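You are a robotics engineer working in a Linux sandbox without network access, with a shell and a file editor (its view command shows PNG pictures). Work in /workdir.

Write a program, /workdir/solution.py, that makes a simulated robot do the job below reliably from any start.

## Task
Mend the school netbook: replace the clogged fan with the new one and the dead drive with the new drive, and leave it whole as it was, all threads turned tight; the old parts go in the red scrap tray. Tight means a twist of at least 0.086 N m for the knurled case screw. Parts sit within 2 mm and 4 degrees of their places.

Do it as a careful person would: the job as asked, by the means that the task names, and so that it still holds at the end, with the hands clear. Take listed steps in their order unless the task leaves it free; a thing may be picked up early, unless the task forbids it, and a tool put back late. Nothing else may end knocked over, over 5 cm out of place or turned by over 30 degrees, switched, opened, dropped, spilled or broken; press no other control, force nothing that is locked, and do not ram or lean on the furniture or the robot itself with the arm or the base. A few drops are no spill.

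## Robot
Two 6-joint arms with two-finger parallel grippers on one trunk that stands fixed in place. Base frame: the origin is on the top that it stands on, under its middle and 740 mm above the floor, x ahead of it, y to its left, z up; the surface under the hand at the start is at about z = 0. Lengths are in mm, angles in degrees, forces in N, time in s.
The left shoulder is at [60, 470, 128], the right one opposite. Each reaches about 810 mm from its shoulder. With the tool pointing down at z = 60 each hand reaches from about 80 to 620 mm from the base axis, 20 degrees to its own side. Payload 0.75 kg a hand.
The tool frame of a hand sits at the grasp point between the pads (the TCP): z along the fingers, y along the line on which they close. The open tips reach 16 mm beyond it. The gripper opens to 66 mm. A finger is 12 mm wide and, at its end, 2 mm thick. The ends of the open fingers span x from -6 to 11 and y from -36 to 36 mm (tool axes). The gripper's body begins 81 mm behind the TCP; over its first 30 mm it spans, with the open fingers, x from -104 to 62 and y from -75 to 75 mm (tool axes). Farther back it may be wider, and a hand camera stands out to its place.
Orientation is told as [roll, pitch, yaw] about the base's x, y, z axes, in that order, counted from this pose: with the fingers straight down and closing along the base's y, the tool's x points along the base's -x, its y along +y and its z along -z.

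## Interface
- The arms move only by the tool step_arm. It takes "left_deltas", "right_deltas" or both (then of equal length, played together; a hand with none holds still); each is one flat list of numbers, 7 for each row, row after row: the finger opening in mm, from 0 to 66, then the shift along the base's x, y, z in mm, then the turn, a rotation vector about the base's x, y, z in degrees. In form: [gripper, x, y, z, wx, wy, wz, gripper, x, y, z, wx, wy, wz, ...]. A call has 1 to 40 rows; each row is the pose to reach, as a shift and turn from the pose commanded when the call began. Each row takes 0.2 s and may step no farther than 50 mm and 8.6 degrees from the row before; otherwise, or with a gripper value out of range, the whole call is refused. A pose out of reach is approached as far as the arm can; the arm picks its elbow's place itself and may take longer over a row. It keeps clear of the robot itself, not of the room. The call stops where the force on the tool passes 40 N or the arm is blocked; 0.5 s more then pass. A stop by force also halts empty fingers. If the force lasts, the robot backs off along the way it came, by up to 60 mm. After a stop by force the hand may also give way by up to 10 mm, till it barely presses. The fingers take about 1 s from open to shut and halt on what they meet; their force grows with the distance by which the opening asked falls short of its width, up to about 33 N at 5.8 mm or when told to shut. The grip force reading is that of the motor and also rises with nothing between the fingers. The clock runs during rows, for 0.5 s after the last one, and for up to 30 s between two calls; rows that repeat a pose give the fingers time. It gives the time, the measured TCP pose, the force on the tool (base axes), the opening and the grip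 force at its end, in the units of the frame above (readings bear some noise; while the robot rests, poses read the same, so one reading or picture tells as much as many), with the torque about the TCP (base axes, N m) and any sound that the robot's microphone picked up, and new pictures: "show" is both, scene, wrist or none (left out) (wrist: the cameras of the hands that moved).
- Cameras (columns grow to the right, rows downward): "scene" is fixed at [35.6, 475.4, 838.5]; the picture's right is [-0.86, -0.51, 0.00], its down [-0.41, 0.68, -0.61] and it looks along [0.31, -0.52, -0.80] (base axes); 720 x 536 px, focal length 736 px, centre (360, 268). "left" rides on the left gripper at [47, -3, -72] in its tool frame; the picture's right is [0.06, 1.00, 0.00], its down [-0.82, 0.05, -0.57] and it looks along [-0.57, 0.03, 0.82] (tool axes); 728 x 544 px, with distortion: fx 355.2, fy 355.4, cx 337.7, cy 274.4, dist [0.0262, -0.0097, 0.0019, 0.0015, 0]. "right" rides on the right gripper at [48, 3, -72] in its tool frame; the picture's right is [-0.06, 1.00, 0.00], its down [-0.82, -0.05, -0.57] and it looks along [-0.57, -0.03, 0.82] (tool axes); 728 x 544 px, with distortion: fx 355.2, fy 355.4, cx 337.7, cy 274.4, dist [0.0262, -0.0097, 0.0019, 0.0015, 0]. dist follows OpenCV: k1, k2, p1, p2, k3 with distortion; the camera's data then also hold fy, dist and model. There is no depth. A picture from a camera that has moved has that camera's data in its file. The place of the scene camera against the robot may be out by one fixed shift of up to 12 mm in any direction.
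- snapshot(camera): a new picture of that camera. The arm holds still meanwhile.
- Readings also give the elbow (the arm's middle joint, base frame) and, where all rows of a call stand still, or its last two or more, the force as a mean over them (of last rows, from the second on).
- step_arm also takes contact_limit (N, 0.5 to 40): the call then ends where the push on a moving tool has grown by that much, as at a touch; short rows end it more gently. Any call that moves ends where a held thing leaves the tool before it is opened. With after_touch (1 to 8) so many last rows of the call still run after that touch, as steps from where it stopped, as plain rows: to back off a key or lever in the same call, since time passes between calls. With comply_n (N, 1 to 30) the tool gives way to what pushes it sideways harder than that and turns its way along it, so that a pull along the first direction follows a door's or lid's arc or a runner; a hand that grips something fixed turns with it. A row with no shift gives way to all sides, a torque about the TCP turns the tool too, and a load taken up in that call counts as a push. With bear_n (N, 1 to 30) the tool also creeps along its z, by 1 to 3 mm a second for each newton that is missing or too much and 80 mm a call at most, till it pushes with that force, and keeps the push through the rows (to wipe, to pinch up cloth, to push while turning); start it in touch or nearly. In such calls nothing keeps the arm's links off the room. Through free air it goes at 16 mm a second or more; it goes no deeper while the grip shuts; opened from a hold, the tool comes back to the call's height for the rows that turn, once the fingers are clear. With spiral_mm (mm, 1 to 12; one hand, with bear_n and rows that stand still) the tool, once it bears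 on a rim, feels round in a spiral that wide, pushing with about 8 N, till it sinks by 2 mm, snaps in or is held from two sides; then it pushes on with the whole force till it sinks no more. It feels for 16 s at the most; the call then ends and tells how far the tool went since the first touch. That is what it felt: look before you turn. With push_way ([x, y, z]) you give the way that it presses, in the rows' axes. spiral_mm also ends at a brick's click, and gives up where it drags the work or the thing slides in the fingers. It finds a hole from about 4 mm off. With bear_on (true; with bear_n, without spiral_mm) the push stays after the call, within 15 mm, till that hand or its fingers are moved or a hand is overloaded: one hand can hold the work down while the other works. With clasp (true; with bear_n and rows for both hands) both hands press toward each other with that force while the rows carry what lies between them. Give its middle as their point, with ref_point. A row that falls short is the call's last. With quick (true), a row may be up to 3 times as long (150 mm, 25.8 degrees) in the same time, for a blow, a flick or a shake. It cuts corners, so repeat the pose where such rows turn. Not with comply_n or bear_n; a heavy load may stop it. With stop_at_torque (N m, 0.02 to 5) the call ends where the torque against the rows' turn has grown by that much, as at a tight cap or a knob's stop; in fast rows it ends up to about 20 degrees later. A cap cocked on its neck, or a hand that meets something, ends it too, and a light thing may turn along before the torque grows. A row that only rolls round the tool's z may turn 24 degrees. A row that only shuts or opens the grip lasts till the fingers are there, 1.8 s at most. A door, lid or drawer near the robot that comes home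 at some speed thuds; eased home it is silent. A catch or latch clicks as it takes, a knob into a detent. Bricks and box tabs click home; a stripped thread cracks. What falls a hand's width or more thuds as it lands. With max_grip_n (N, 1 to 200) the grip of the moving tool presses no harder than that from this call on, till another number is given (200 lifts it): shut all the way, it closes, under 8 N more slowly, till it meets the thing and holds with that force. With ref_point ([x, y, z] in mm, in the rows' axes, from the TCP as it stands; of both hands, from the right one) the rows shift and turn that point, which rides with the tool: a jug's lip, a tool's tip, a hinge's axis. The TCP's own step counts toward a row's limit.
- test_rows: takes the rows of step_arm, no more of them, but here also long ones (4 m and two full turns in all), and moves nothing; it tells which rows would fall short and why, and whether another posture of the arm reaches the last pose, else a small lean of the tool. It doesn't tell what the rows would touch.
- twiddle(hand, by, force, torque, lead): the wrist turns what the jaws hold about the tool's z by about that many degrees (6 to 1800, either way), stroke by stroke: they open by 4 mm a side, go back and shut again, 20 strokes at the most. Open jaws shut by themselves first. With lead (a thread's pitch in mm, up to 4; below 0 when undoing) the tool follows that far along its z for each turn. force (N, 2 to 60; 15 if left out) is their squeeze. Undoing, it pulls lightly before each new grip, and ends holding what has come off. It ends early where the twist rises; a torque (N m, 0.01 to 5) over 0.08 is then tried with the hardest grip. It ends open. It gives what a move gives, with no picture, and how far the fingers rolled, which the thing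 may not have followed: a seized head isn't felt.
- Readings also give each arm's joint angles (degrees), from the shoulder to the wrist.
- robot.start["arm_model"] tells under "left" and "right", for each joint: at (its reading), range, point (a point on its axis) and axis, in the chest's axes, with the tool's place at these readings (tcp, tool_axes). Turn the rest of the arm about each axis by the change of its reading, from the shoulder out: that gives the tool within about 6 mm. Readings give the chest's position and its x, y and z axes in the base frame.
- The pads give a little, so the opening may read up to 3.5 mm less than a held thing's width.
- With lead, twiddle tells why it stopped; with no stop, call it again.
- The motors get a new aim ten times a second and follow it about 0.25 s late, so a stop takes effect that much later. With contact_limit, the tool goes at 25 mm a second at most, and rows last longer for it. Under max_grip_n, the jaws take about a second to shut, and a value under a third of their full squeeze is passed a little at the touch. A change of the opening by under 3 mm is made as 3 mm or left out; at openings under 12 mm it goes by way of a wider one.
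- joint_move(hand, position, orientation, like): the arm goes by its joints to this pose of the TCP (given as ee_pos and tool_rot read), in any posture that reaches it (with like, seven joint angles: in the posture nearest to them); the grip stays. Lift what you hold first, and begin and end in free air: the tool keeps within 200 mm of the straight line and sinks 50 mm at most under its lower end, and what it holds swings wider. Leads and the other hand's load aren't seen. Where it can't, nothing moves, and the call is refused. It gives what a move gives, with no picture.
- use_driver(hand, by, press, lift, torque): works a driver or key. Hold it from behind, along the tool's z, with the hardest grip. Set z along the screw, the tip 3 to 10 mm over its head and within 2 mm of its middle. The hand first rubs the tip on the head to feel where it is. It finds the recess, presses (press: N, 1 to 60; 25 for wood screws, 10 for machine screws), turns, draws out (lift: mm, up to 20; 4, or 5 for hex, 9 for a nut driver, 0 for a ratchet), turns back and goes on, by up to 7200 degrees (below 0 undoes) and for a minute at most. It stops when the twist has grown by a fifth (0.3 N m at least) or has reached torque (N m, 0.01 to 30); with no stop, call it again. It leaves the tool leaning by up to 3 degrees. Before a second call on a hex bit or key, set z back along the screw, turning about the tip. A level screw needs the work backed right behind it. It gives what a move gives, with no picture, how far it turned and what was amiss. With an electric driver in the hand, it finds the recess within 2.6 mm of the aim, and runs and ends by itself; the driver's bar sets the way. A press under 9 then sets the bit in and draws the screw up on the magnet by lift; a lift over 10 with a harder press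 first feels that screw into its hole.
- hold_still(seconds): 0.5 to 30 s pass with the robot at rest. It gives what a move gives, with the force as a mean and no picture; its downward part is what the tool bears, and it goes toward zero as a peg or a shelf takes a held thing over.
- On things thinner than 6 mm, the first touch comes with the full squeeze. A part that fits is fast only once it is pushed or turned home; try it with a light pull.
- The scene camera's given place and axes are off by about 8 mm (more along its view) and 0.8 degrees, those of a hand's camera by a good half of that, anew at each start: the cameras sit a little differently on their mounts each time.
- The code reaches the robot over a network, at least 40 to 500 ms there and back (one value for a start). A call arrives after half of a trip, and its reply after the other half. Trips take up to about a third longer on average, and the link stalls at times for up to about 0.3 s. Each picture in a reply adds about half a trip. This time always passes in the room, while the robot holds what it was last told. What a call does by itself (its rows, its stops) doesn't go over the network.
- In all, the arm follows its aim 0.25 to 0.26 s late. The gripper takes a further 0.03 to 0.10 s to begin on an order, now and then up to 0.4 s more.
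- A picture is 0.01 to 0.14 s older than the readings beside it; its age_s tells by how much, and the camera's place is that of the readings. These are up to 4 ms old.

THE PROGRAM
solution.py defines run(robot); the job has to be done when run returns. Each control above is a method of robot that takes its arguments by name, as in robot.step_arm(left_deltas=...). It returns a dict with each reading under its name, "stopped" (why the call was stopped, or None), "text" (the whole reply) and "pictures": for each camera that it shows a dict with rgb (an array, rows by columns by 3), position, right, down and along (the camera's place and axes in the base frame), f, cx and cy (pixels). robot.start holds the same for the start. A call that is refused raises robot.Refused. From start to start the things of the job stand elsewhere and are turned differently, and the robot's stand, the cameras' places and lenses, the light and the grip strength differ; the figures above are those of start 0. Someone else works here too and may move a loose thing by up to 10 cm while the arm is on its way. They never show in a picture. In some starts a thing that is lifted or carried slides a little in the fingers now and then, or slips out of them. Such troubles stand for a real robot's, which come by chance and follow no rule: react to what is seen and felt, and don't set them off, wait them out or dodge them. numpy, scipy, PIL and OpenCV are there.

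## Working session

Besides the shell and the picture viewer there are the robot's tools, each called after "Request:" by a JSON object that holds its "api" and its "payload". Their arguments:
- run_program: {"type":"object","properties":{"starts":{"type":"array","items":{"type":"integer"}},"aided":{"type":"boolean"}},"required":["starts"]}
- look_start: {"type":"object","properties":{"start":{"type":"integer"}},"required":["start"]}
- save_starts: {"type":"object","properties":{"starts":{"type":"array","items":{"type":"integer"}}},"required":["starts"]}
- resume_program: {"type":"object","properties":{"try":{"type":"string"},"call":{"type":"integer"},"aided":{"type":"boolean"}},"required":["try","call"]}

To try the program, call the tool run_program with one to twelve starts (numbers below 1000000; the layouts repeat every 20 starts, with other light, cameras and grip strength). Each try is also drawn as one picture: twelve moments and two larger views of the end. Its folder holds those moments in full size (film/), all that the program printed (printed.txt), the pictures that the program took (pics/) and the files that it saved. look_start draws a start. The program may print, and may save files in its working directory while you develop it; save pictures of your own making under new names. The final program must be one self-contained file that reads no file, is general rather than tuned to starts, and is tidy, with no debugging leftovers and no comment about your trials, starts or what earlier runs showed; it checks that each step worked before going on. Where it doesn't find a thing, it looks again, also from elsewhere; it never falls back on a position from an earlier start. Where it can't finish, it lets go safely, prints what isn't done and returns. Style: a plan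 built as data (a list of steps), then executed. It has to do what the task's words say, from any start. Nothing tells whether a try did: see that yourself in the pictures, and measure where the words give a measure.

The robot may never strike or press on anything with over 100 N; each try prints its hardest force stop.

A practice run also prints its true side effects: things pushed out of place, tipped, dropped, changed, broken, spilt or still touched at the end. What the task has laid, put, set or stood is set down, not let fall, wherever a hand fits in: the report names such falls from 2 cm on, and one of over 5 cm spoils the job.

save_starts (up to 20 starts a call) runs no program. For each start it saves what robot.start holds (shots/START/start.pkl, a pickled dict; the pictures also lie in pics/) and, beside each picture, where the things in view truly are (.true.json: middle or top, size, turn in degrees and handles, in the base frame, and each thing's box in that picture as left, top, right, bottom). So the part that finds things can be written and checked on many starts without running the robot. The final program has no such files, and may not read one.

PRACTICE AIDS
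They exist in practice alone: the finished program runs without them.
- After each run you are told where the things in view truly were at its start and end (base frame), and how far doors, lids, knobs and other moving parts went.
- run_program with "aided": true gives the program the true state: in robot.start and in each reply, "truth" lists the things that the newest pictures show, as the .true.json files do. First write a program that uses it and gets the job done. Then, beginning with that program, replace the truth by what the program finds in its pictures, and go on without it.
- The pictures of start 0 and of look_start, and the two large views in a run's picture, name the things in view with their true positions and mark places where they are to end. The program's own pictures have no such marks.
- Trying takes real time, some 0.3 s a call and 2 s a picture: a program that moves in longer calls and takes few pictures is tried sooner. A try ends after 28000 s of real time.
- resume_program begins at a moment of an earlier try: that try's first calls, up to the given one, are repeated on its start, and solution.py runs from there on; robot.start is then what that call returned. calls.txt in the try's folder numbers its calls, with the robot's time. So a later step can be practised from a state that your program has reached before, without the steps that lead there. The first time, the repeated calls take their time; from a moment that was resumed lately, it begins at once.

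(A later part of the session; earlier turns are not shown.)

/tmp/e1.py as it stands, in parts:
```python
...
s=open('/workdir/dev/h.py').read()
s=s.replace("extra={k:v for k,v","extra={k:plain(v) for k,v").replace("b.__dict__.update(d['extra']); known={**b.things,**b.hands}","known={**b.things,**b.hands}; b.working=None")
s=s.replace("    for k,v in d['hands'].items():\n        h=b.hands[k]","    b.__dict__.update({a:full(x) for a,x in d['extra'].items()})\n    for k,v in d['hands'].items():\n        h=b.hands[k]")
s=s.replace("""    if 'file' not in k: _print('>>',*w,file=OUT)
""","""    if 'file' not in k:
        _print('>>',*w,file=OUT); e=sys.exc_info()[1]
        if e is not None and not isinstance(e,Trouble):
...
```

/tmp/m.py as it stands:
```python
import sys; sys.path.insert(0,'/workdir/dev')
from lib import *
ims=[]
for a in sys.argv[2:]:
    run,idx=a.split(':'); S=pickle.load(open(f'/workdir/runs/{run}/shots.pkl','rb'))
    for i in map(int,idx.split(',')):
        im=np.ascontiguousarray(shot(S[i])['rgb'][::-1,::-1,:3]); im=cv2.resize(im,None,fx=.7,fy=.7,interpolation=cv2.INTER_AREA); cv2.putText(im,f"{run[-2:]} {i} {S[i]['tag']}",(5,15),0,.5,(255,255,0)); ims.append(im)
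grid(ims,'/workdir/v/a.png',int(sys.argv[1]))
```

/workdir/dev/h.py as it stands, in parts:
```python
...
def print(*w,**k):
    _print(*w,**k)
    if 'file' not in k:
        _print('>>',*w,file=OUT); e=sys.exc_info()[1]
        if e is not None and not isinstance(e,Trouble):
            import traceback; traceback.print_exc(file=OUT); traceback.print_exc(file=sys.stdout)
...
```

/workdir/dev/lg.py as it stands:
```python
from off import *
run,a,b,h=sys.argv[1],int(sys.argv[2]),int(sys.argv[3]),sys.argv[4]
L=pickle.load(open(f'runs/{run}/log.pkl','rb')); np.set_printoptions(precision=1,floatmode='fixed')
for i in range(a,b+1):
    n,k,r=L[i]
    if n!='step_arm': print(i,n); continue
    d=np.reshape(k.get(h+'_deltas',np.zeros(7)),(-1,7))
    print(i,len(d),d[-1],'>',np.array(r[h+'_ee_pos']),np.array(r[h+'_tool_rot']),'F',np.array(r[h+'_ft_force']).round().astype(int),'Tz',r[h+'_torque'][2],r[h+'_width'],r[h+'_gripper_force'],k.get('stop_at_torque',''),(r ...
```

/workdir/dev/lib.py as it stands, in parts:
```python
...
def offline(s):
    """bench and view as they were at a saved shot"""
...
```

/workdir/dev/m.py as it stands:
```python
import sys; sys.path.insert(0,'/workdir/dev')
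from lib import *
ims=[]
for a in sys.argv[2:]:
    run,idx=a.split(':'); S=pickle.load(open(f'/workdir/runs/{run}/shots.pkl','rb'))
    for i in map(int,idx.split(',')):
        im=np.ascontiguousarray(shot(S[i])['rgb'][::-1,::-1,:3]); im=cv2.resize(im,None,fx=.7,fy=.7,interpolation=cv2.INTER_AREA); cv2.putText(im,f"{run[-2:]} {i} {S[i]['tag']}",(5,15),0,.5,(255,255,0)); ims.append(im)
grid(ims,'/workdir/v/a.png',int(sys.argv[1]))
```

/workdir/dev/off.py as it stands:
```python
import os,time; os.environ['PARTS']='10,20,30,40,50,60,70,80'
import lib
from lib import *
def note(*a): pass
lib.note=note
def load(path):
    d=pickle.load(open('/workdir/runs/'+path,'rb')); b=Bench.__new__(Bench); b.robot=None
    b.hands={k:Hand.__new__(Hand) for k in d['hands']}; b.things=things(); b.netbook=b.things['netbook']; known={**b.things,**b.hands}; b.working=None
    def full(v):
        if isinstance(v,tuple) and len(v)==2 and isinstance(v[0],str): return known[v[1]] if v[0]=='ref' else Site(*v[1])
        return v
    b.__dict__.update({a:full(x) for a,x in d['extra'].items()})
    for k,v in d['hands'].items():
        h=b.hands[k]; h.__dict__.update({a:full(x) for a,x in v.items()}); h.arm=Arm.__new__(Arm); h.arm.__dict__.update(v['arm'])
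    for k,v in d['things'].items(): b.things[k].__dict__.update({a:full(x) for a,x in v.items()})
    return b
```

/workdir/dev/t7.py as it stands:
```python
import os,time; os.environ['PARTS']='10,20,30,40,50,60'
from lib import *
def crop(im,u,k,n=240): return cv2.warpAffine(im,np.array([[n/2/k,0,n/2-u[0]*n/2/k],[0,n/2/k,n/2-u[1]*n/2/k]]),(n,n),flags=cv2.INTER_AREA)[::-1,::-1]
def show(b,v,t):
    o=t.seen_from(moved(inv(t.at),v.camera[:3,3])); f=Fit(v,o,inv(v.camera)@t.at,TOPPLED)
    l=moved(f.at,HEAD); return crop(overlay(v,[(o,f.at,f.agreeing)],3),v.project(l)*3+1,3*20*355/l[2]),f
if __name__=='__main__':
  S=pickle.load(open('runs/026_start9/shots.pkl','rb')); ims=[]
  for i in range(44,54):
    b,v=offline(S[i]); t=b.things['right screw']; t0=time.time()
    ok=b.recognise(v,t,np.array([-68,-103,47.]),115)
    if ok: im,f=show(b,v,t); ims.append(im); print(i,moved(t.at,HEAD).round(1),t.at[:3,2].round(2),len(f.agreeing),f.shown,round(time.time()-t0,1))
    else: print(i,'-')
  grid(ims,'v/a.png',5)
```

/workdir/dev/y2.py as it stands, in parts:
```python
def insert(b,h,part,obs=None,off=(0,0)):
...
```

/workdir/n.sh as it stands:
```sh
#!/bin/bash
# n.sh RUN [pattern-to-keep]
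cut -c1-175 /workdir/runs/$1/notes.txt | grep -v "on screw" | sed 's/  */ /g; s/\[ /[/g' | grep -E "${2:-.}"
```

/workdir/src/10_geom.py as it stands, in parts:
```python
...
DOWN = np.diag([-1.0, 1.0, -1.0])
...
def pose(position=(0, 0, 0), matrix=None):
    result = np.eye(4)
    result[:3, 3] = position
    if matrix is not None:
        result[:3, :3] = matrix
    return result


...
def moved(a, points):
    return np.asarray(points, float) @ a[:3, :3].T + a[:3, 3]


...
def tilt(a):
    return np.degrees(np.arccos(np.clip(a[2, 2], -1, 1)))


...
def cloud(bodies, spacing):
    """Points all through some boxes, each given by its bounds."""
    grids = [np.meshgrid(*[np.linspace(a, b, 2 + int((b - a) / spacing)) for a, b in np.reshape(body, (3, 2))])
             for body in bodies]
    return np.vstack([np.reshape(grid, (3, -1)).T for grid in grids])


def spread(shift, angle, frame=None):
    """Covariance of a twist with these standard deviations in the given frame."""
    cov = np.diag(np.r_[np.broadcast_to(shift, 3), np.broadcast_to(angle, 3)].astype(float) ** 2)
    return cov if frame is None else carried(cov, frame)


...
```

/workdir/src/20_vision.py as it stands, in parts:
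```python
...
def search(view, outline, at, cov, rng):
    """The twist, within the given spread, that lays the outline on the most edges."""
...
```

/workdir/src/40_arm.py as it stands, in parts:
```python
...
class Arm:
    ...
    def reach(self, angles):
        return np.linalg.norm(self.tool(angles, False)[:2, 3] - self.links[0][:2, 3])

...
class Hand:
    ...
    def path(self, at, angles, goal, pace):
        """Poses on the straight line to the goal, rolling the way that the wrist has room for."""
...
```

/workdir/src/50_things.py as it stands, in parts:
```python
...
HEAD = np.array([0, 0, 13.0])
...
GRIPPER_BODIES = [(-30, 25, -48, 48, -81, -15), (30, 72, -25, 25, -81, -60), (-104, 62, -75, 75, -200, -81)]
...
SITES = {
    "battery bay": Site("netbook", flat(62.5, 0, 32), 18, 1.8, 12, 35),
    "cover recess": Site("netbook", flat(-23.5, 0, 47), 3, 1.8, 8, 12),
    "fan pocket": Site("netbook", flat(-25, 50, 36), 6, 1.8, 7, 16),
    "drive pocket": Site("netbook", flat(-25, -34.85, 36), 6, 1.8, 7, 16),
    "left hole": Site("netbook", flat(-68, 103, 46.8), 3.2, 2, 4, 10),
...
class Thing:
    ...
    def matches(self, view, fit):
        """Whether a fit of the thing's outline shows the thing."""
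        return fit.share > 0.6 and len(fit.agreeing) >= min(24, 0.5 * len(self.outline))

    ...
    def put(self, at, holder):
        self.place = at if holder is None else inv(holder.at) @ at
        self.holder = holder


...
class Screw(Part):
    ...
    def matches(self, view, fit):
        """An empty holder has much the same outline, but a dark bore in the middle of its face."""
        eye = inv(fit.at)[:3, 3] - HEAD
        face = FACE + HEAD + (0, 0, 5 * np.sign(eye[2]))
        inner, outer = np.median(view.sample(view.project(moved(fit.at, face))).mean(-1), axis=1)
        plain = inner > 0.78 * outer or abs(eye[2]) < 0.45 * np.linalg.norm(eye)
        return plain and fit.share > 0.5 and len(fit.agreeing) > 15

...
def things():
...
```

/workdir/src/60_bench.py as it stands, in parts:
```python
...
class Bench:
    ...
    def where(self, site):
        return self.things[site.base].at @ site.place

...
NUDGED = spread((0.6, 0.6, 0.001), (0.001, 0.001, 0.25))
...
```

```bash
cd /workdir; grep -h ">>" runs/03[016]_*/notes.txt | grep -v "mended\|Not done" | sort | uniq -c | sort -rn | head -40; python3 - <<'E'
import glob,re,collections
import numpy as np
np.set_printoptions(precision=1,suppress=True,linewidth=170)
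M=collections.defaultdict(list); Y=[]
for f in sorted(glob.glob('runs/03[0156]_*/notes.txt')):
    cnt=collections.Counter(); prev={}
    for l in open(f):
        m=re.match(r'\[\d+\] loose [LR][\d.]+ (\w+) screw \[.*?\] T\[(.*?)\]y(-?\d+)t(\d+) \[(.*)\]',l)
        if m:
            cnt[m[1]]+=1; M[cnt[m[1]]].append([*map(float,m[5].split()),int(m[4])])
            if cnt[m[1]]==7: Y.append(int(m[3]))
for k,v in sorted(M.items()):
    v=np.array(v); print(k,len(v),'xy',np.percentile(np.hypot(v[:,0],v[:,1]),[50,90,100]),'z',np.percentile(v[:,2],[0,10,50,100]),'tilt',v[:,6].max())
print(np.sort(np.array(Y))+2160)
E
```

```text
      7 >> scrap the clogged fan: the clogged fan isn't found
      5 >> undo the left screw: the left screw isn't found
      5 >> start the left screw: the left screw isn't where it was
      5 >> find the work: the left hand doesn't see the board
      4 >> start the right screw: the right screw isn't found
      3 >> undo the left screw: the left screw isn't seen
      3 >> find the work: the right hand doesn't see the board
      2 >> start the right screw: the right screw isn't where it was
      2 >> start the left screw: the left screw isn't found
      2 >> scrap the dead drive: the dead drive doesn't go down
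      1 >> undo the left screw: the left screw isn't where it was
      1 >> undo the left screw: the left screw is still in its thread
      1 >> undo the left screw: the fingers don't get round the left screw
      1 >> start the right screw: the right screw doesn't lie as it should
      1 >> start the right screw: the fingers don't get round the right screw
      1 >> start the left screw: the left screw isn't seen at its site
      1 >> scrap the dead drive: the dead drive slipped out of the left hand
      1 >> scrap the clogged fan: the clogged fan slipped out of the left hand
      1 >> put the battery in: the battery slipped out of the right hand
      1 >> put the battery in: the battery doesn't go down
1 74 xy [0.4 1.  1.6] z [0.  0.2 0.4 1.3] tilt 0.0
2 74 xy [0.5 1.  2.3] z [-0.1  0.1  0.3  1.1] tilt 1.0
3 74 xy [0.6 1.1 1.7] z [-0.3  0.1  0.3  1.1] tilt 1.0
4 56 xy [0.4 1.1 1.6] z [0.  0.1 0.3 0.9] tilt 1.0
5 55 xy [0.4 1.1 3.7] z [-2.   0.1  0.3  0.5] tilt 1.0
6 55 xy [0.4 1.1 4.7] z [0.  0.1 0.3 1. ] tilt 2.0
7 54 xy [0.5 1.  1.6] z [-0.2  0.   0.3  0.6] tilt 1.0
8 54 xy [0.5 1.4 3.6] z [-2.5  0.1  0.6  1.2] tilt 1.0
[2169 2192 2192 2230 2232 2232 2232 2233 2233 2233 2233 2234 2234 2234 2234 2234 2234 2234 2234 2235 2235 2235 2235 2235 2235 2235 2235 2235 2235 2235 2236 2236 2236
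 2236 2236 2236 2237 2237 2237 2237 2237 2237 2237 2237 2237 2237 2237 2238 2238 2238 2238 2238 2238 2239]
```

```bash
cd /workdir && python3 dev/lg.py 036_start39 225 237 left | cut -c1-200; python3 dev/lg.py 036_start39 771 776 left | cut -c1-200; python3 - <<'E'
import pickle
L=pickle.load(open('runs/036_start39/log.pkl','rb'))
for i in (772,774,775): print(i,L[i][2]['text'][:700].replace('\n',' | '))
S=pickle.load(open('runs/036_start39/shots.pkl','rb'))
print([(i,s['tag']) for i,s in enumerate(S) if 680<=int(s['tag'])<=822])
E
```

```text
225 2 [ 0.0 -0.4  0.2 -0.2  0.1  0.1 -0.0] > [269.5  48.2  74.5] [-0.9  2.9 96.4] F [-1  2  2] Tz -0.15 16.4 33.7  
226 2 [30.0  0.0  0.0  0.0  0.0  0.0  0.0] > [269.2  48.1  74.4] [-0.8  3.0 96.6] F [-2  3  2] Tz -0.1 30.4 0.0  
227 17 [  30.0    0.0   -0.0   -0.0   10.3  -24.4 -318.9] > [267.4  48.3  72.6] [  1.9   2.4 136.9] F [-3  4  1] Tz 0.11 30.4 0.0  
228 snapshot
229 2 [30.0  2.9 -0.2  8.6 -0.8 -1.2  0.5] > [270.3  48.9  72.7] [  1.3   2.8 137.1] F [ 2 -3 -2] Tz -0.07 30.4 0.1  
230 2 [30.0 -0.8 -0.7  2.7 -0.4  0.1  0.1] > [270.3  49.1  73.0] [  1.3   2.8 137.2] F [ 1 -1 -4] Tz -0.09 30.4 0.2  
231 2 [30.0 -0.6 -0.5  2.4 -0.3  0.0 -0.5] > [269.0  47.9  74.8] [  1.8   2.8 137.2] F [ 0 -3 -5] Tz 0.09 30.4 0.1  
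232 2 [30.0  0.8  0.4 -1.6  0.3 -0.1  0.0] > [269.4  48.1  75.6] [  1.9   2.9 137.1] F [-1 -1 -4] Tz 0.12 30.4 0.1  
233 2 [30.0  0.4  0.2 -2.9  0.3  0.3  0.1] > [269.3  48.3  75.9] [  1.8   2.9 137.1] F [-1  1 -2] Tz 0.08 30.4 0.0  
234 2 [0.0 0.0 0.0 0.0 0.0 0.0 0.0] > [270.4  48.2  76.1] [  1.8   3.0 137.2] F [0 0 0] Tz 0.09 16.4 33.0  
235 17 [  0.0   0.0  -0.1  -1.5  -9.1  27.0 318.7] > [272.9  45.6  79.5] [-0.8  4.2 96.8] F [1 0 1] Tz -0.08 16.4 33.1  
236 3 [  0.0  -3.6   4.8 -10.8   1.6   0.6  -0.0] > [272.7  45.6  79.4] [-0.8  4.4 97.2] F [  5 -10   9] Tz 0.0 16.4 32.7  
237 2 [ 0.0 -0.0 -0.0 -2.0  0.0 -0.0  0.0] > [272.6  45.8  79.4] [-0.9  4.6 97.2] F [ 3 -7 13] Tz -0.08 16.4 32.8  
771 snapshot
772 22 [   0.0 -121.5 -137.7  -17.7   17.0  -59.4   27.9] > [135.3  78.7  55.9] [  -2.3   18.7 -152.7] F [0 9 0] Tz -0.09 16.2 33.0  
773 snapshot
774 11 [  0.0 -20.2 -26.4 -34.3   0.8 -13.7   4.6] > [135.5  78.4  56.1] [  -2.3   18.8 -152.7] F [0 8 0] Tz -0.08 16.2 33.2  
775 6 [  0.0 -20.4 -26.2 -36.5   0.7 -13.6   4.6] > [135.5  78.2  56.2] [  -2.3   18.8 -152.7] F [0 8 1] Tz -0.08 16.2 32.8  
776 6 [  0.0 -20.4 -26.0 -36.6   0.7 -13.6   4.6] > [135.3  78.2  56.0] [  -2.3   18.8 -152.7] F [0 7 1] Tz -0.09 16.2 32.9  
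772 t: 1335.4 | left_ee_pos: [135.3, 78.7, 55.9] | left_tool_rot: [-2.3, 18.7, -152.7] | left_ft_force: [0.4, 8.9, -0.3] | left_torque: [-0.11, 0.11, -0.09] | left_width: 16.2 | left_gripper_force: 33.0 | left_joint angles: [87.1, 21.2, 0.0, 97.0, -16.8, 72.7, -58.8] | left_elbow: [67.8, 306.0, 386.2] | left hand out of reach, approached as far as the arm can: row 15 (row 15: the arm would meet the robot's body; short by 4.0 mm and 2.0 degrees) | right_ee_pos: [303.1, -335.1, 169.6] | right_tool_rot: [2.4, 2.0, -4.8] | right_ft_force: [-0.2, -0.1, 0.4] | right_torque: [-0.01, 0.02, 0.02] | right_width: 36.0 | right_gripper_force: 0.1 | right_joint angles: [26.8, -13.8, 0.0, 116.2, 3.2, 78.0, 30.9] | right_elbow: [47.9, -476.0, 4
774 t: 1337.2 | left_ee_pos: [135.5, 78.4, 56.1] | left_tool_rot: [-2.3, 18.8, -152.7] | left_ft_force: [0.3, 7.9, 0.3] | left_torque: [-0.1, 0.13, -0.08] | left_width: 16.2 | left_gripper_force: 33.2 | left_joint angles: [87.1, 21.2, 0.0, 96.8, -16.8, 72.8, -58.7] | left_elbow: [67.8, 306.0, 386.2] | left hand out of reach, approached as far as the arm can: row 1 (row 1: the arm would meet the robot's body; short by 5.0 mm and 1.0 degrees) | right_ee_pos: [303.1, -335.1, 169.6] | right_tool_rot: [2.4, 2.0, -4.8] | right_ft_force: [0.9, -1.1, -0.1] | right_torque: [0.0, 0.0, -0.02] | right_width: 36.0 | right_gripper_force: 0.0 | right_joint angles: [26.8, -13.8, 0.0, 116.2, 3.2, 78.0, 30.9] | right_elbow: [47.9, -476.0, 434.1] | 
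775 t: 1338.3 | left_ee_pos: [135.5, 78.2, 56.2] | left_tool_rot: [-2.3, 18.8, -152.7] | left_ft_force: [0.3, 7.6, 0.9] | left_torque: [-0.05, 0.11, -0.08] | left_width: 16.2 | left_gripper_force: 32.8 | left_joint angles: [87.1, 21.2, 0.0, 96.8, -16.8, 72.9, -58.7] | left_elbow: [67.8, 306.0, 386.2] | left hand out of reach, approached as far as the arm can: row 1 (row 1: the arm would meet the robot's body; short by 9.0 mm and 3.0 degrees) | right_ee_pos: [303.1, -335.1, 169.6] | right_tool_rot: [2.4, 2.0, -4.8] | right_ft_force: [0.0, -0.4, -0.1] | right_torque: [0.0, -0.01, 0.01] | right_width: 36.0 | right_gripper_force: 0.0 | right_joint angles: [26.8, -13.8, 0.0, 116.2, 3.2, 78.0, 30.9] | right_elbow: [47.9, -476.0, 434.1
[(109, '680'), (110, '682'), (111, '688'), (112, '699'), (113, '703'), (114, '706'), (115, '708'), (116, '710'), (117, '713'), (118, '715'), (119, '724'), (120, '727'), (121, '729'), (122, '743'), (123, '745'), (124, '747'), (125, '749'), (126, '751'), (127, '753'), (128, '755'), (129, '757'), (130, '760'), (131, '762'), (132, '766'), (133, '771'), (134, '773'), (135, '798'), (136, '800'), (137, '802'), (138, '804'), (139, '806'), (140, '809'), (141, '812'), (142, '814'), (143, '816'), (144, '818'), (145, '820')]
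```

```bash
cd /workdir && python3 dev/lg.py 036_start39 683 702 left | cut -c1-130; python3 - <<'E'
import pickle,glob,re,collections
import numpy as np
L=pickle.load(open('runs/036_start39/log.pkl','rb'))
for i in range(686,703):
    t=[t for t in L[i][2].get('truth',[]) if 'screw' in t['name'] and t['centre'][1]>0]
    print(i,[(x['centre'],x['tilt']) for x in t],end=' ')
print()
for f in sorted(glob.glob('runs/0[23][0-9]_*/log.pkl')):
    if f<'runs/026': continue
    L=pickle.load(open(f,'rb')); c=collections.Counter(); first={}
    for i,(n,k,r) in enumerate(L):
        m=re.search(r'(\w+) hand out of reach.*?\(row \d+: ([^;)]*)',r.get('text',''))
        if m: c[m[1],m[2]]+=1; first.setdefault((m[1],m[2]),(i,r[m[1]+'_ee_pos'],r[m[1]+'_tool_rot']))
    for k in c: print(f[5:16],k,c[k],first[k])
E
grep -n "loose" runs/03[0156]_*/notes.txt | awk '{print $1,$3,$4,$5}' | head -0; python3 - <<'E'
import glob,re,collections
for f in sorted(glob.glob('/workdir/runs/03[0156]_*/notes.txt')):
    Y=collections.defaultdict(list)
    for l in open(f):
        m=re.match(r'\[\d+\] loose [LR][\d.]+ (\w+) screw \[.*?\] T\[(.*?)\]y(-?\d+)t(\d+) \[(.*)\]',l)
        if m: Y[m[1]].append(int(m[3]))
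    for k,v in Y.items():
        if len(v)>6 and v[6]<60: print(f[14:25],k,v)
E
```

```text
683 4 [ 0.0 12.8  0.7 -8.1 -0.3 -0.2  0.3] > [277.0  51.9  83.1] [-0.7  3.0 93.5] F [-5  9 -1] Tz 0.09 16.4 33.3  
684 2 [ 0.0 -3.1  2.0 -8.3  0.7  0.4 -0.0] > [277.3  50.9  79.6] [-0.7  3.3 93.5] F [ 0 -2  4] Tz 0.05 16.4 32.9  
685 2 [ 0.0  0.1  1.1 -2.2  0.0  0.0  0.2] > [277.3  50.9  79.2] [-0.7  3.4 93.5] F [ 2 -4  9] Tz -0.11 16.4 33.4  
686 2 [ 0.0  0.0 -0.0 -1.8  0.0 -0.0  0.0] > [277.4  50.8  79.2] [-0.8  3.4 93.5] F [ 2 -4 10] Tz -0.15 16.4 32.7  
687 5 [ 0.0  3.2 -6.0 26.3 -2.3 -1.2 -0.0] > [278.1  49.2  84.1] [-0.8  3.8 93.8] F [-1 -1 -5] Tz 0.08 16.4 33.5  
688 snapshot
689 3 [  0.0 -13.2   5.3  -5.4   1.1   0.5   0.1] > [270.1  52.4  84.2] [-0.8  3.4 93.9] F [  5 -10  -2] Tz -0.09 16.4 33.1  
690 2 [ 0.0 -0.5  0.0 -3.8 -0.1  0.3  0.1] > [268.5  52.9  81.4] [-0.6  3.5 94.0] F [  5 -10  -1] Tz -0.04 16.4 33.0  
691 2 [ 0.0  2.0 -0.8  3.4 -0.5 -0.6 -0.1] > [269.8  53.2  82.5] [-0.9  3.5 93.9] F [ 4 -7 -2] Tz -0.05 16.4 33.1  
692 2 [ 0.0 -0.3 -0.9 -1.4 -0.1  0.3  0.1] > [268.8  52.6  82.8] [-0.7  3.7 94.0] F [ 2 -4 -2] Tz 0.0 16.4 33.0  
693 2 [ 0.0  1.2  0.2 -0.9  0.1 -0.3 -0.1] > [269.4  51.8  83.0] [-0.8  4.0 94.0] F [ 3 -8 -1] Tz 0.06 16.4 32.7  
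694 2 [ 0.0  0.1  0.8 -0.7  0.3  0.0 -0.0] > [269.3  52.3  82.9] [-0.8  3.8 94.0] F [ 2 -4 -1] Tz 0.0 16.4 33.2  
695 3 [  0.0  -1.0   1.6 -12.6   1.2   0.6   0.0] > [270.4  53.0  78.7] [-0.9  3.3 93.9] F [-2  3  2] Tz 0.03 16.4 33.1  
696 2 [ 0.0 -0.9 -0.6 -2.5 -0.0  0.0  0.0] > [269.7  52.2  77.1] [-0.8  3.3 93.8] F [0 0 2] Tz -0.01 16.4 33.0  
697 2 [ 0.0 -0.1 -0.0 -2.5  0.0 -0.0  0.0] > [269.8  52.0  76.7] [-0.9  3.4 93.8] F [1 0 6] Tz -0.04 16.4 32.8  
698 2 [ 0.0  0.0 -0.0 -2.2  0.0 -0.0  0.0] > [270.2  51.9  76.3] [-0.9  3.5 93.8] F [ 2 -4 11] Tz -0.02 16.2 32.7  
699 snapshot
700 3 [ 0.0  3.1 -2.2 11.8 -0.9 -0.6 -0.2] > [270.4  52.0  76.5] [-1.0  3.5 93.8] F [ 2 -4 -1] Tz 0.02 16.2 33.0  
701 2 [30.0  0.0  0.0  0.0  0.0  0.0  0.0] > [270.7  52.2  76.6] [-1.1  3.5 93.8] F [ 1  1 -1] Tz -0.03 30.2 0.1  
702 7 [30.0  0.5 -1.0 37.1 -1.1 -0.5 -0.1] > [270.8  52.0 105.9] [-1.0  3.4 93.8] F [-1 -1 -5] Tz 0.03 30.2 0.1  
686 [([284.0, 58.0, 59.0], 1)] 687 [([285.0, 56.0, 64.0], 1)] 688 [([285.0, 56.0, 64.0], 1)] 689 [([277.0, 60.0, 64.0], 1)] 690 [([275.0, 60.0, 62.0], 1)] 691 [([277.0, 60.0, 62.0], 1)] 692 [([276.0, 60.0, 63.0], 1)] 693 [([276.0, 59.0, 63.0], 1)] 694 [([276.0, 59.0, 63.0], 1)] 695 [([277.0, 60.0, 59.0], 1)] 696 [([277.0, 56.0, 57.0], 10)] 697 [([277.0, 56.0, 57.0], 10)] 698 [([277.0, 56.0, 57.0], 10)] 699 [([277.0, 56.0, 57.0], 10)] 700 [([278.0, 56.0, 57.0], 10)] 701 [([278.0, 55.0, 56.0], 27)] 702 [([278.0, 55.0, 56.0], 27)] 
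028_start0/ ('left', "the arm would meet the robot's body") 5 (385, [15.5, 30.8, 152.2], [-0.7, 4.8, 1.8])
028_start1/ ('left', "the arm would meet the robot's body") 1 (92, [39.1, 12.3, 150.4], [1.9, 0.4, -2.4])
028_start2/ ('right', "the arm would meet the robot's body") 9 (389, [19.2, -62.2, 139.5], [1.2, -3.7, -0.3])
028_start4/ ('right', "the arm would meet the robot's body") 5 (396, [10.6, -61.4, 151.5], [0.0, 1.4, -0.6])
028_start5/ ('right', "the arm would meet the robot's body") 1 (339, [7.4, -76.7, 144.4], [1.5, -0.4, -1.6])
028_start6/ ('right', "the arm would meet the robot's body") 5 (575, [24.9, -59.7, 146.7], [0.1, -4.4, 4.8])
029_start14 ('right', "the arm would meet the robot's body") 1 (783, [24.6, -62.0, 142.0], [1.9, -3.2, 6.6])
030_start17 ('left', 'joint 6 at its end (1 is at the shoulder') 1 (282, [276.6, -136.3, 63.5], [1.1, 25.4, 106.8])
030_start21 ('left', "the arm would meet the robot's body") 5 (656, [16.6, 68.5, 152.0], [1.9, 0.2, -2.7])
030_start7/ ('right', "the arm would meet the robot's body") 6 (312, [21.1, -60.7, 148.2], [-2.5, -0.5, 0.8])
031_start23 ('right', "the arm would meet the robot's body") 4 (452, [16.1, -61.2, 148.2], [-3.7, 2.4, -7.8])
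031_start30 ('left', 'joint 6 at its end (1 is at the shoulder') 1 (283, [275.1, -137.7, 71.8], [-2.1, 25.9, 104.5])
035_start1/ ('right', 'joint 6 at its end (1 is at the shoulder') 2 (70, [80.8, -172.7, 148.4], [12.3, 23.6, -82.2])
035_start1/ ('left', "the arm would meet the robot's body") 6 (735, [39.2, 12.3, 150.4], [2.1, 0.3, -2.4])
036_start37 ('left', 'joint 6 at its end (1 is at the shoulder') 1 (282, [275.8, -134.4, 64.8], [1.2, 25.8, 107.0])
036_start39 ('left', 'joint 6 at its end (1 is at the shoulder') 1 (338, [266.9, -147.0, 78.2], [2.1, 27.6, 106.6])
036_start39 ('left', "the arm would meet the robot's body") 17 (772, [135.3, 78.7, 55.9], [-2.3, 18.7, -152.7])
036_start39 ('right', "the arm would meet the robot's body") 2 (864, [8.8, -60.4, 148.2], [-0.9, 2.7, -5.4])
031_start30 left [-40, 233, 193, 152, 111, 73, 32, -8]
031_start7/ left [-40, 212, 172, 131, 89, 48, 9, -31]
036_start33 left [-41, 235, 195, 156, 112, 73, 32, -6]
```

```bash
cd /workdir && f=$(grep -l "right screw doesn't lie" runs/030_*/notes.txt); echo $f; grep -B9 -A2 "right screw doesn't lie" $f | sed 's/  */ /g' | cut -c1-170; python3 - <<'E'
import glob,re,collections
import numpy as np
np.set_printoptions(precision=1,suppress=True,linewidth=170)
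A=[];B=[]
for f in sorted(glob.glob('runs/03[0156]_*/notes.txt')):
    L=[l for l in open(f) if 'drag' not in l and 'jump' not in l]; on=False
    for i,l in enumerate(L):
        if l.startswith('=='): on='start the' in l
        m=on and re.match(r'\[\d+\] in hand .*T\[(.*?)\]y(-?\d+)t(\d+) (\d+) (\d+) (\d+) (\d+) \[(.*)\]',l)
        if m and ' down ' in L[i-1] and ('let go' in L[i+1] or '>>' in L[i+1]):
            d=np.array(m[8].split(),float); A.append([np.linalg.norm(d[:3]),abs(d[3]),int(m[3])])
            if A[-1][0]>0.9 or A[-1][2]>3: print(f[5:16],re.sub(' +',' ',l)[:150].strip(), '|',re.sub(' +',' ',L[i+1])[:90].strip())
print(len(A))
E
```

```text
runs/030_start21/notes.txt
[509] lifted L16.3 right screw [-90.8 188.9 25.4 -0.3 0.2 15.3] T[-91,190,35]y52t1 [ 0.5 -0.1 -0.0 0.2 -0.1 -0.2]
[510] in hand L16.3 right screw [-91.2 190.0 25.6 -0.3 0.1 15.3] T[-91,190,35]y52t1 24 24 26 [-0.1 1.2 0.2 -0.0 -0.0 0.0]
[512] in hand L16.3 right screw [ -69.5 -103.4 60.4 0.2 -0.0 0.4] T[-70,-103,70]y37t1 25 24 25 [-0.0 -0.0 -0.0 0.0 -0.0 0.0]
 drag -1.7/0 -1.6/6
[515] down L16.3 right screw [ -58.2 -105.7 50.1 -0.7 -0.4 -0.1] T[-59,-105,59]y36t1 [-1.6 2.7 -0.1 0.7 0.4 0.2]
[517] in hand L16.3 right screw [ -57.9 -108.3 56.5 -1.3 -0.5 -0.0] T[-58,-107,66]y36t2 25 24 25 [-0.0 -0.0 -0.0 -0.0 -0.0 -0.0]
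 drag -2.7/-2 -2.7/-2 -2.6/-3 -2.3/-1 -1.6/1 -1.7/2 -1.7/2 -1.9/2 -1.8/3 -1.8/5
[537] down L16.2 right screw [ -66.5 -103.6 47.1 -0.4 -0.3 0.6] T[-67,-108,59]y77t29 [-1.3 0.7 -0.3 0.4 0.3 -0.5]
[541] let go L30.2 right screw [ -69.4 -102.6 46.8 0.0 0.0 -0.5] T[-66,-118,59]y93t89 False [-0.0 -0.0 0.0 -0.0 -0.0 0.0]
>> start the right screw: the right screw doesn't lie as it should
[545] found R65.9 right screw [ -65.7 -108.2 56.0 92.8 3.7 3.7] T[-66,-118,59]y93t89
[547] sighted R65.9 right screw [ -65.6 -107.9 56.1 92.3 3.2 3.2] T[-66,-118,59]y93t89
031_start24 [592] in hand L16.2 right screw [ -68.8 -102.2 44.7 0.6 -0.0 -0.2] T[-69,-102,56]y46t0 19 25 25 25 [-0.0 -0.2 -1.9 0.8 -0.0 0.0] | [596] let go L30.2 right screw [ -68.0 -102.4 46.5 0.1 -0.0 -0.0] T[-68,-103,56]y46t0 True
031_start25 [599] in hand L16.3 right screw [ -67.8 -103.1 44.6 -2.1 -0.2 0.1] T[-68,-102,56]y22t0 6 23 23 25 [-0.1 0.6 -2.2 -1.0 -0.0 0.0] | [603] let go L30.2 right screw [ -67.9 -102.3 46.6 0.1 -0.1 -0.2] T[-68,-102,56]y22t0 True
031_start26 [575] in hand L16.5 right screw [ -68.2 -103.9 44.2 -0.2 -0.3 -0.2] T[-68,-102,56]y28t0 12 23 23 26 [-0.0 0.5 -2.7 0.1 -0.0 -0.0] | [579] let go L30.5 right screw [ -68.1 -103.2 46.6 0.2 -0.1 -0.1] T[-68,-103,56]y28t0 True
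035_start10 [778] in hand L16.2 right screw [ -67.7 -103.2 45.1 1.7 0.0 0.1] T[-68,-104,56]y45t0 6 25 25 25 [-0.1 -0.6 -0.8 2.3 -0.0 0.0] | [782] let go L30.2 right screw [ -67.9 -103.3 46.6 0.2 -0.1 0.3] T[-68,-104,56]y45t0 True
035_start3/ [961] in hand L16.2 left screw [-67.8 103.6 45.9 0.1 -0.3 -0.0] T[-68,104,56]y43t0 14 24 24 27 [ 0.0 -0.2 -0.9 0.3 -0.0 0.0] | [965] let go L30.2 left screw [-67.8 103.7 46.5 -0.0 -0.3 0.1] T[-68,104,56]y43t0 True [-0
035_start4/ [849] in hand L16.2 right screw [ -68.9 -101.7 45.4 1.6 -0.2 -0.4] T[-69,-103,57]y43t2 5 25 25 25 [-0.1 -1.0 0.6 1.5 -0.0 0.0] | [853] let go L30.2 right screw [ -67.7 -102.1 46.6 -0.0 -0.0 -0.2] T[-69,-103,56]y46t0 Tru
035_start6/ [877] in hand L16.3 left screw [-68.7 102.9 44.7 2.1 0.2 0.6] T[-69,102,56]y95t0 7 22 22 27 [ 0.0 -2.1 -1.3 1.7 -0.0 0.0] | [881] let go L30.3 left screw [-68.6 102.2 46.7 0.2 -0.1 0.7] T[-69,102,56]y95t0 True [ 0.
036_start31 [600] in hand L16.3 right screw [ -67.7 -102.4 44.4 0.2 -0.3 -0.2] T[-68,-102,56]y43t0 18 23 23 24 [-0.1 -0.3 -2.1 0.2 -0.0 -0.0] | [604] let go L30.3 right screw [ -67.7 -102.6 46.6 0.0 -0.0 -0.2] T[-68,-102,56]y43t0 [-0.
036_start33 [565] in hand L16.1 right screw [ -68.1 -102.4 44.8 0.1 0.0 -0.3] T[-68,-102,56]y44t0 18 23 23 23 [-0.0 -0.1 -2.0 0.1 -0.0 0.0] | [569] let go L30.1 right screw [ -67.9 -102.6 46.5 0.0 -0.1 -0.2] T[-68,-102,56]y44t0 [-0.
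036_start33 [605] in hand L16.1 left screw [-68.4 103.5 46.2 0.0 0.3 -0.2] T[-68,104,56]y7t0 4 23 23 26 [ 0.0 -0.6 -0.7 0.2 -0.0 -0.0] | [609] let go L30.1 left screw [-68.3 103.5 46.6 -0.2 -0.0 0.1] T[-68,104,56]y7t0 [ 0.4 -0.
036_start35 [598] in hand L16.2 right screw [ -68.8 -102.1 46.2 1.0 0.0 -0.0] T[-69,-102,56]y45t0 5 20 20 25 [-0.0 -0.9 -0.6 0.7 -0.0 -0.0] | [602] let go L30.2 right screw [ -68.7 -102.4 46.4 0.1 -0.2 0.1] T[-69,-102,56]y45t0 [-0.4
036_start39 [657] in hand L16.2 right screw [ -67.7 -102.5 45.6 2.4 0.4 -0.2] T[-68,-104,56]y75t0 1 25 25 25 [-0.1 -1.2 -1.4 2.0 -0.0 0.0] | [661] let go L30.2 right screw [ -68.0 -102.7 46.7 -0.0 -0.1 0.0] T[-69,-103,56]y75t0 [ 0.
036_start39 [699] in hand L16.2 left screw [-67.5 102.1 44.9 1.2 -0.2 -0.1] T[-68,101,57]y-43t10 5 21 21 28 [ 0.0 -1.4 -2.2 1.3 0.0 -0.0] | >> start the left screw: the left screw isn't seen at its site
036_start41 [594] in hand L16.2 right screw [ -67.8 -101.9 44.9 1.7 -0.5 0.1] T[-68,-103,56]y45t0 8 25 25 26 [-0.0 0.3 -1.7 2.5 -0.0 -0.0] | [598] let go L30.4 right screw [ -67.9 -102.6 46.1 0.2 -0.2 0.1] T[-68,-103,56]y45t0 [-0.4
50
```

```bash
cd /workdir && ./n.sh 036_start38 | grep -B6 -A8 ">>" | head -30; grep "on screw" runs/036_start38/notes.txt | sed 's/  */ /g' | sed -n 9,14p | cut -c1-170; cat dev/t17.py | head -40
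```

```text
[131] loose R16.1 right screw [-67.8 -102.5 46.8 -0.0 0.0 -0.2] T[-69,-102,56]y76t1 [-0.0 0.9 0.4 -0.3 0.0 0.1]
 drag
[142] loose R16.6 right screw [-67.9 -102.5 46.8 -0.0 0.0 -0.2] T[-68,-102,56]y35t0 [-0.7 0.2 0.5 0.0 0.2 -0.0]
 drag
[146] rise R30.6 right screw [-68.0 -102.6 46.8 -0.0 0.0 0.0] T[-68,-102,56]y36t0 4.6
== 3 undo the left screw call 146 t=214.1
>> undo the left screw: the fingers don't get round the left screw
[169] loose L16.1 left screw [-68.0 103.4 42.7 -0.0 0.0 -0.1] T[-68,104,52]y-39t0 [-0.4 -0.2 0.4 0.3 0.7 0.1]
 drag
[182] loose L16.6 left screw [-68.0 103.5 43.4 -0.0 0.0 -0.2] T[-68,104,53]y-79t0 [0.5 0.1 0.2 0.5 0.2 0.0]
 drag
[190] loose L16.1 left screw [-67.9 103.5 44.1 -0.0 0.0 -0.1] T[-68,104,54]y239t0 [-0.2 -0.1 0.2 0.1 -0.4 -1.7]
 drag
[201] loose L16.3 left screw [-67.7 103.5 44.8 -0.0 0.0 -0.1] T[-68,104,54]y199t0 [-0.2 0.1 0.1 0.1 -0.1 -0.2]
 drag
--
== 17 check the work call 862 t=1273.0
[864] check battery [62.6 -0.9 31.5 -0.1 -0.1 -0.0] T[62,0,47]y0t0 True [0.1 -0.0 -0.5 -0.1 -0.1 -0.0]
[866] check cover [-23.5 -1.0 46.3 -0.2 0.0 -0.0] T[-24,0,54]y0t0 True [-0.0 -0.2 -0.7 -0.2 0.0 -0.0]
[870] check dead drive [43.8 230.0 16.8 0.4 0.2 -0.9] T[44,227,20]y-1t0 True [-1.5 -0.2 0.8 0.4 0.4 -0.8]
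[872] check clogged fan [43.7 301.9 16.5 0.1 0.0 -0.6] T[44,302,21]y-1t0 True [-1.7 -0.4 0.4 -0.0 0.2 -0.5]
== 18 take the hands away call 872 t=1291.7
>> The netbook is mended.
[158] on screw L29.9 left screw [-68.0 103.4 42.0 -0.0 0.0 -0.1] T[-68,104,52]y0t0 [ 1.9 0.3 1.2 -0.3 -0.1 0.5]
[167] on screw L29.9 left screw [-68.0 103.4 42.0 -0.0 0.0 -0.1] T[-68,104,52]y0t0 [ 1.2 -0.9 -3.0 -0.0 -0.1 0.1]
[180] on screw L30.1 left screw [-68.0 103.5 42.7 -0.0 0.0 -0.2] T[-68,104,52]y-39t0 [ 1.9 -2.4 2.8 0.3 0.1 -0.3]
[188] on screw L30.6 left screw [-67.9 103.5 43.4 -0.0 0.0 -0.1] T[-68,104,53]y-79t0 [ 0.9 -0.8 1.9 1.0 0.0 -1.0]
[199] on screw L30.1 left screw [-67.7 103.5 44.1 -0.0 0.0 -0.1] T[-68,104,54]y239t0 [-1.0 -0.1 0.3 0.3 -0.6 -1.3]
[213] on screw L30.4 left screw [-67.6 103.5 44.8 -0.0 0.0 -0.1] T[-68,104,54]y199t0 [ 0.3 1.6 0.8 0.3 0.0 -0.3]
from off import *
# collect search views with truth of the screws
D=[]
for run in ['026_start9']+[f'027_start{i}' for i in range(6)]+['028_start7','029_start7','029_start14','029_start15','030_start7','030_start21']:
    try: S=pickle.load(open(f'runs/{run}/shots.pkl','rb')); L=pickle.load(open(f'runs/{run}/log.pkl','rb'))
    except Exception as e: print(run,e); continue
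    b0=[t for t in L[0][2]['truth'] if t['name']=='blue work board'][0]; o=np.array([b0['centre'][0]+5,b0['centre'][1],0]); n=0
    for i,s in enumerate(S):
        if s['width']<60 or not 120<moved(s['tool'],FINGERTIPS)[2]<138: continue
        tr=[(np.array(t['centre'])-o,t['tilt']) for t in L[int(s['tag'])][2].get('truth',[]) if 'screw' in t['name']]
        D.append((run,i,s,tr)); n+=1
    print(run,n,end='; ')
pickle.dump(D,open('/tmp/searchviews.pkl','wb')); print(len(D))
```

```bash
cd /workdir && cat > dev/t28.py <<'E'
from off import *
import re
rows=[]
for f in sorted(glob.glob('/workdir/runs/03[156]_*/notes.txt')):
    L=[l for l in open(f) if 'drag' not in l and 'jump' not in l]; on=False; S=None
    for i,l in enumerate(L):
        if l.startswith('=='): on='start the' in l
        m=on and re.match(r'\[(\d+)\] in hand \S+ (\w+) screw.*T\[(.*?)\]y(-?\d+)t(\d+)',l)
        if m and ' down ' in L[i-1] and ('let go' in L[i+1] or '>>' in L[i+1]):
            S=S or pickle.load(open(f.replace('notes.txt','shots.pkl'),'rb'))
            s=[s for s in S if s['tag']==m[1]][0]; b,v=offline(s)
            fit = b.fit(v, b.netbook, NUDGED); b.netbook.place = v.camera @ fit.at
            sc=b.things[m[2]+' screw']; site=SITES[m[2]+' hole']; out=[]
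            for cov in (spread(0.3,(7,7,0.1)),):
                sc.put(b.where(site),v.hand); fit=b.fit(v,sc,cov); at=v.camera@fit.at
                out+=[sc.matches(v,fit),fit.share,tilt(at),*(moved(at,HEAD)-moved(b.where(site),HEAD))]
            rows.append([int(m[5]),*out])
A=np.array(rows,float); np.set_printoptions(precision=1)
print(len(A)); print(A[np.argsort(-A[:,3])][:12]); print(A[:,1].min(),A[:,2].min(),np.median(A[:,3]))
E
python3 dev/t28.py; python3 dev/m.py 3 036_start39:111,112,113,136,137,138
```

```text
50
[[10.   1.   1.  10.3  0.2 -2.4 -0.2]
 [ 0.   1.   0.9  5.9 -1.  -0.9 -0.1]
 [ 0.   1.   0.8  5.6  0.3 -1.3 -0.1]
 [ 0.   1.   0.9  3.3 -0.2 -0.7 -0. ]
 [ 0.   1.   1.   3.2  0.2 -0.8 -0.1]
 [ 0.   1.   0.9  3.1  0.1 -0.9 -0.1]
 [ 0.   1.   0.8  3.  -0.7 -0.1 -0. ]
 [ 0.   1.   0.9  3.  -0.7 -0.3 -0.1]
 [ 0.   1.   0.9  2.9 -0.5 -0.6 -0.1]
 [ 0.   1.   0.8  2.5 -0.3 -0.5 -0. ]
 [ 0.   1.   1.   2.5  0.5 -0.3 -0. ]
 [ 2.   1.   1.   2.4 -0.5  0.  -0. ]]
1.0 0.6666666666666666 1.8529107523120378
```

View /workdir/v/a.png

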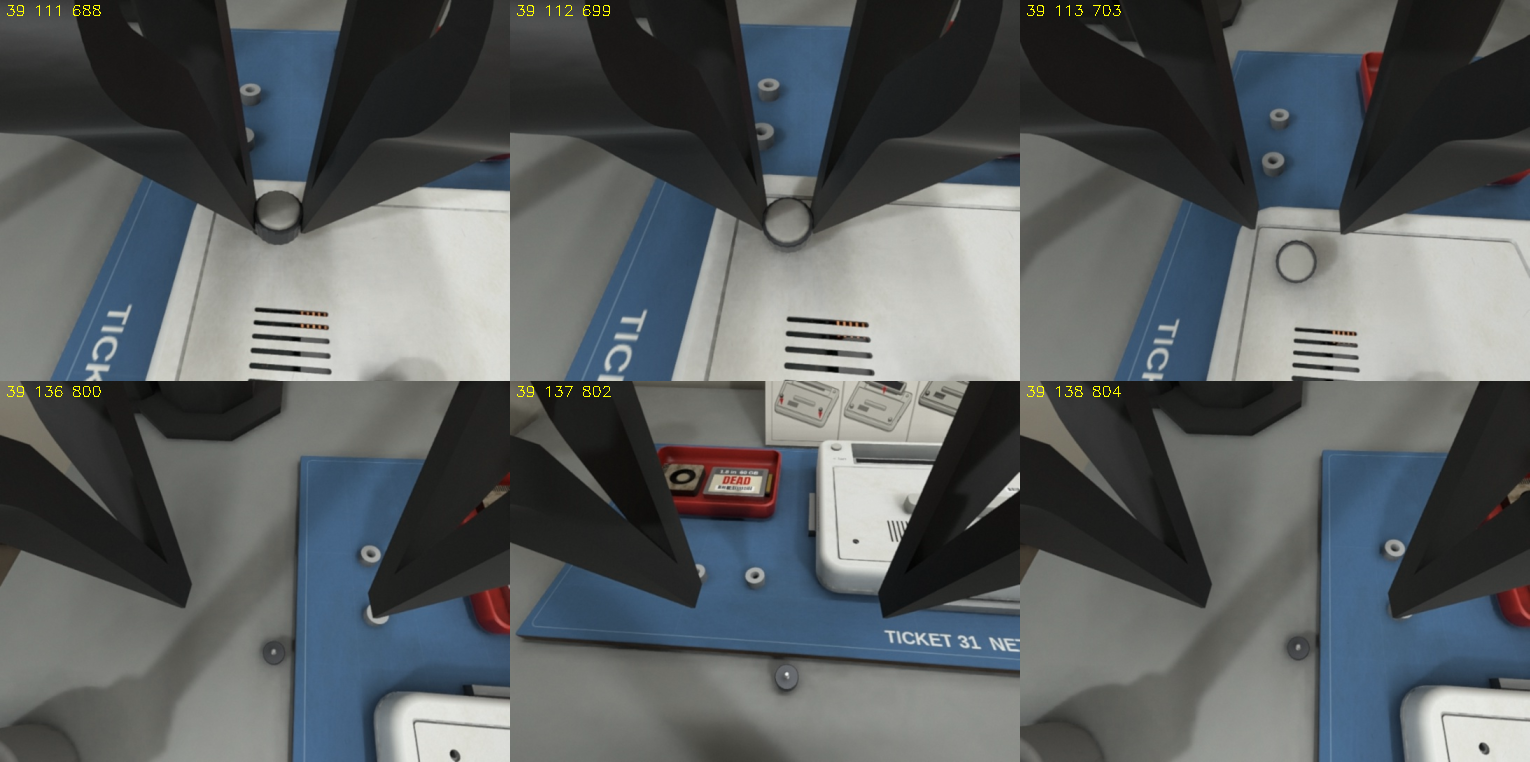

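```bash
cd /workdir && cat dev/t18.py; echo ---; cat dev/t19.py; python3 - <<'E'
import sys; sys.path.insert(0,'dev')
from off import *
pts=cloud(GRIPPER_BODIES,20)
for p,r in (([135.3,78.7,55.9],[-2.3,18.7,-152.7]),([15.5,30.8,152.2],[-0.7,4.8,1.8]),([39.1,12.3,150.4],[1.9,.4,-2.4]),([19.2,-62.2,139.5],[1.2,-3.7,-.3]),([7.4,-76.7,144.4],[1.5,-.4,-1.6]),([16.6,68.5,152],[1.9,.2,-2.7])):
    T=pose(p,Rotation.from_euler('xyz',r,degrees=True).as_matrix()@DOWN); q=moved(T,pts); d=np.hypot(q[:,0],q[:,1]); print(d.min(),q[d.argmin()])
L=pickle.load(open('runs/036_start41/log.pkl','rb')); m=[]
for n,k,r in L:
    for h in ('left','right'):
        if h+'_ee_pos' in r:
            T=pose(r[h+'_ee_pos'],Rotation.from_euler('xyz',r[h+'_tool_rot'],degrees=True).as_matrix()@DOWN); q=moved(T,pts); m.append(np.hypot(q[:,0],q[:,1]).min())
print(np.sort(m)[:20]); print(L[0][2]['arm_model']['left']['range'])
E
```

```text
from off import *
from t7 import crop
import multiprocessing as mp
D=pickle.load(open('/tmp/searchviews.pkl','rb'))
def job(d):
    run,i,s,tr=d; b,v=offline(s); t=b.things['right screw']; centre=moved(s['tool'],FINGERTIPS); out=[]
    for n in ('left screw','right screw'): b.things[n].put(flat(900,900),None)
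    eye=v.camera[:3,3]; t0=time.time()
    for k,guess in enumerate(b.screw_guesses(v,t,centre,115)):
        o=t.seen_from(moved(inv(guess),eye)); f=Fit(v,o,inv(v.camera)@guess,b.along_sight(v,guess,2)+TOPPLED); at=v.camera@f.at
        if f.share<.55 or len(f.agreeing)<16: continue
        c=moved(at,(0,0,9.3)); dist=[(np.linalg.norm(c-p),abs(tilt(at)-tl)) for p,tl in tr]; dd=min(dist,default=(99,0))
        l=moved(f.at,HEAD); im=crop(overlay(v,[(o,f.at,f.agreeing)],2),v.project(l)*2+.5,2*18*355/l[2],110)
        out.append(dict(run=run,i=i,at=at,fat=f.at,share=f.share,n=len(f.agreeing),len=len(o),d=dd,im=im,ok=t.matches(v,f)))
    vis=[(p,tl) for p,tl in tr if np.abs(p-centre)[:2].max()<115 and v.clear(v.project(moved(inv(v.camera),p+np.array([[0,0,0],[9,0,0],[-9,0,0],[0,9,0],[0,-9,0]])))).all()]
    return run,i,out,vis,time.time()-t0
rng=np.random.default_rng(0); sel=[]
for run in sorted({d[0] for d in D}):
    G=[d for d in D if d[0]==run]; sel+=G[:9]+[G[k] for k in rng.permutation(len(G))[:5] if k>=9]
with mp.Pool(2) as p: R=p.map(job,sel)
pickle.dump(R,open('/tmp/cands.pkl','wb')); print(len(R),np.mean([r[4] for r in R]))
---
from off import *
R=pickle.load(open('/tmp/cands.pkl','rb')); P=[];N=[];miss=[]
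for run,i,out,vis,_ in R:
    for p,tl in vis:
        c=[o for o in out if np.linalg.norm(moved(o['at'],(0,0,9.3))-p)<9]
        if not c: miss.append((run[2:],i,p.round().tolist(),tl)); continue
        P.append(max(c,key=lambda o:o['n']*o['share']))
    N+=[o for o in out if o['d'][0]>16 and o['ok']]
print(len(P),'missed',len(miss),miss[:12])
print('P share',np.percentile([o['share'] for o in P],[0,5,10,25,50]),'n',np.percentile([o['n'] for o in P],[0,5,10,25,50]),'badtilt',sum(o['d'][1]>15 for o in P))
print('N',len(N),np.percentile([o['share'] for o in N],[50,90,95,99,100]))
def tag(o): im=np.ascontiguousarray(o['im']); cv2.putText(im,f"{o['n']}/{o['share']:.2f} {o['d'][1]:.0f}",(1,10),0,.38,(255,255,0)); return im

0.6559218481613752 [ -0.21   0.62 193.07]
2.9844041279392033 [ -1.72   2.44 235.35]
5.6872502710741175 [ -4.76   3.11 231.38]
8.697457427211038 [ -0.09   8.7  340.18]
4.276371079695745 [  2.19  -3.67 227.29]
9.73918708406795 [  7.67   6.   350.05]
[117.16 128.14 128.25 128.73 128.82 128.91 129.01 129.34 129.52 129.55 129.62 129.66 129.73 129.81 129.88 129.92 130.22 130.24 130.24 130.44]
[[-175.0, 175.0], [-104.0, 70.0], [0.0, 0.0], [2.0, 178.0], [-175.0, 175.0], [-105.0, 126.0], [-175.0, 175.0]]
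```

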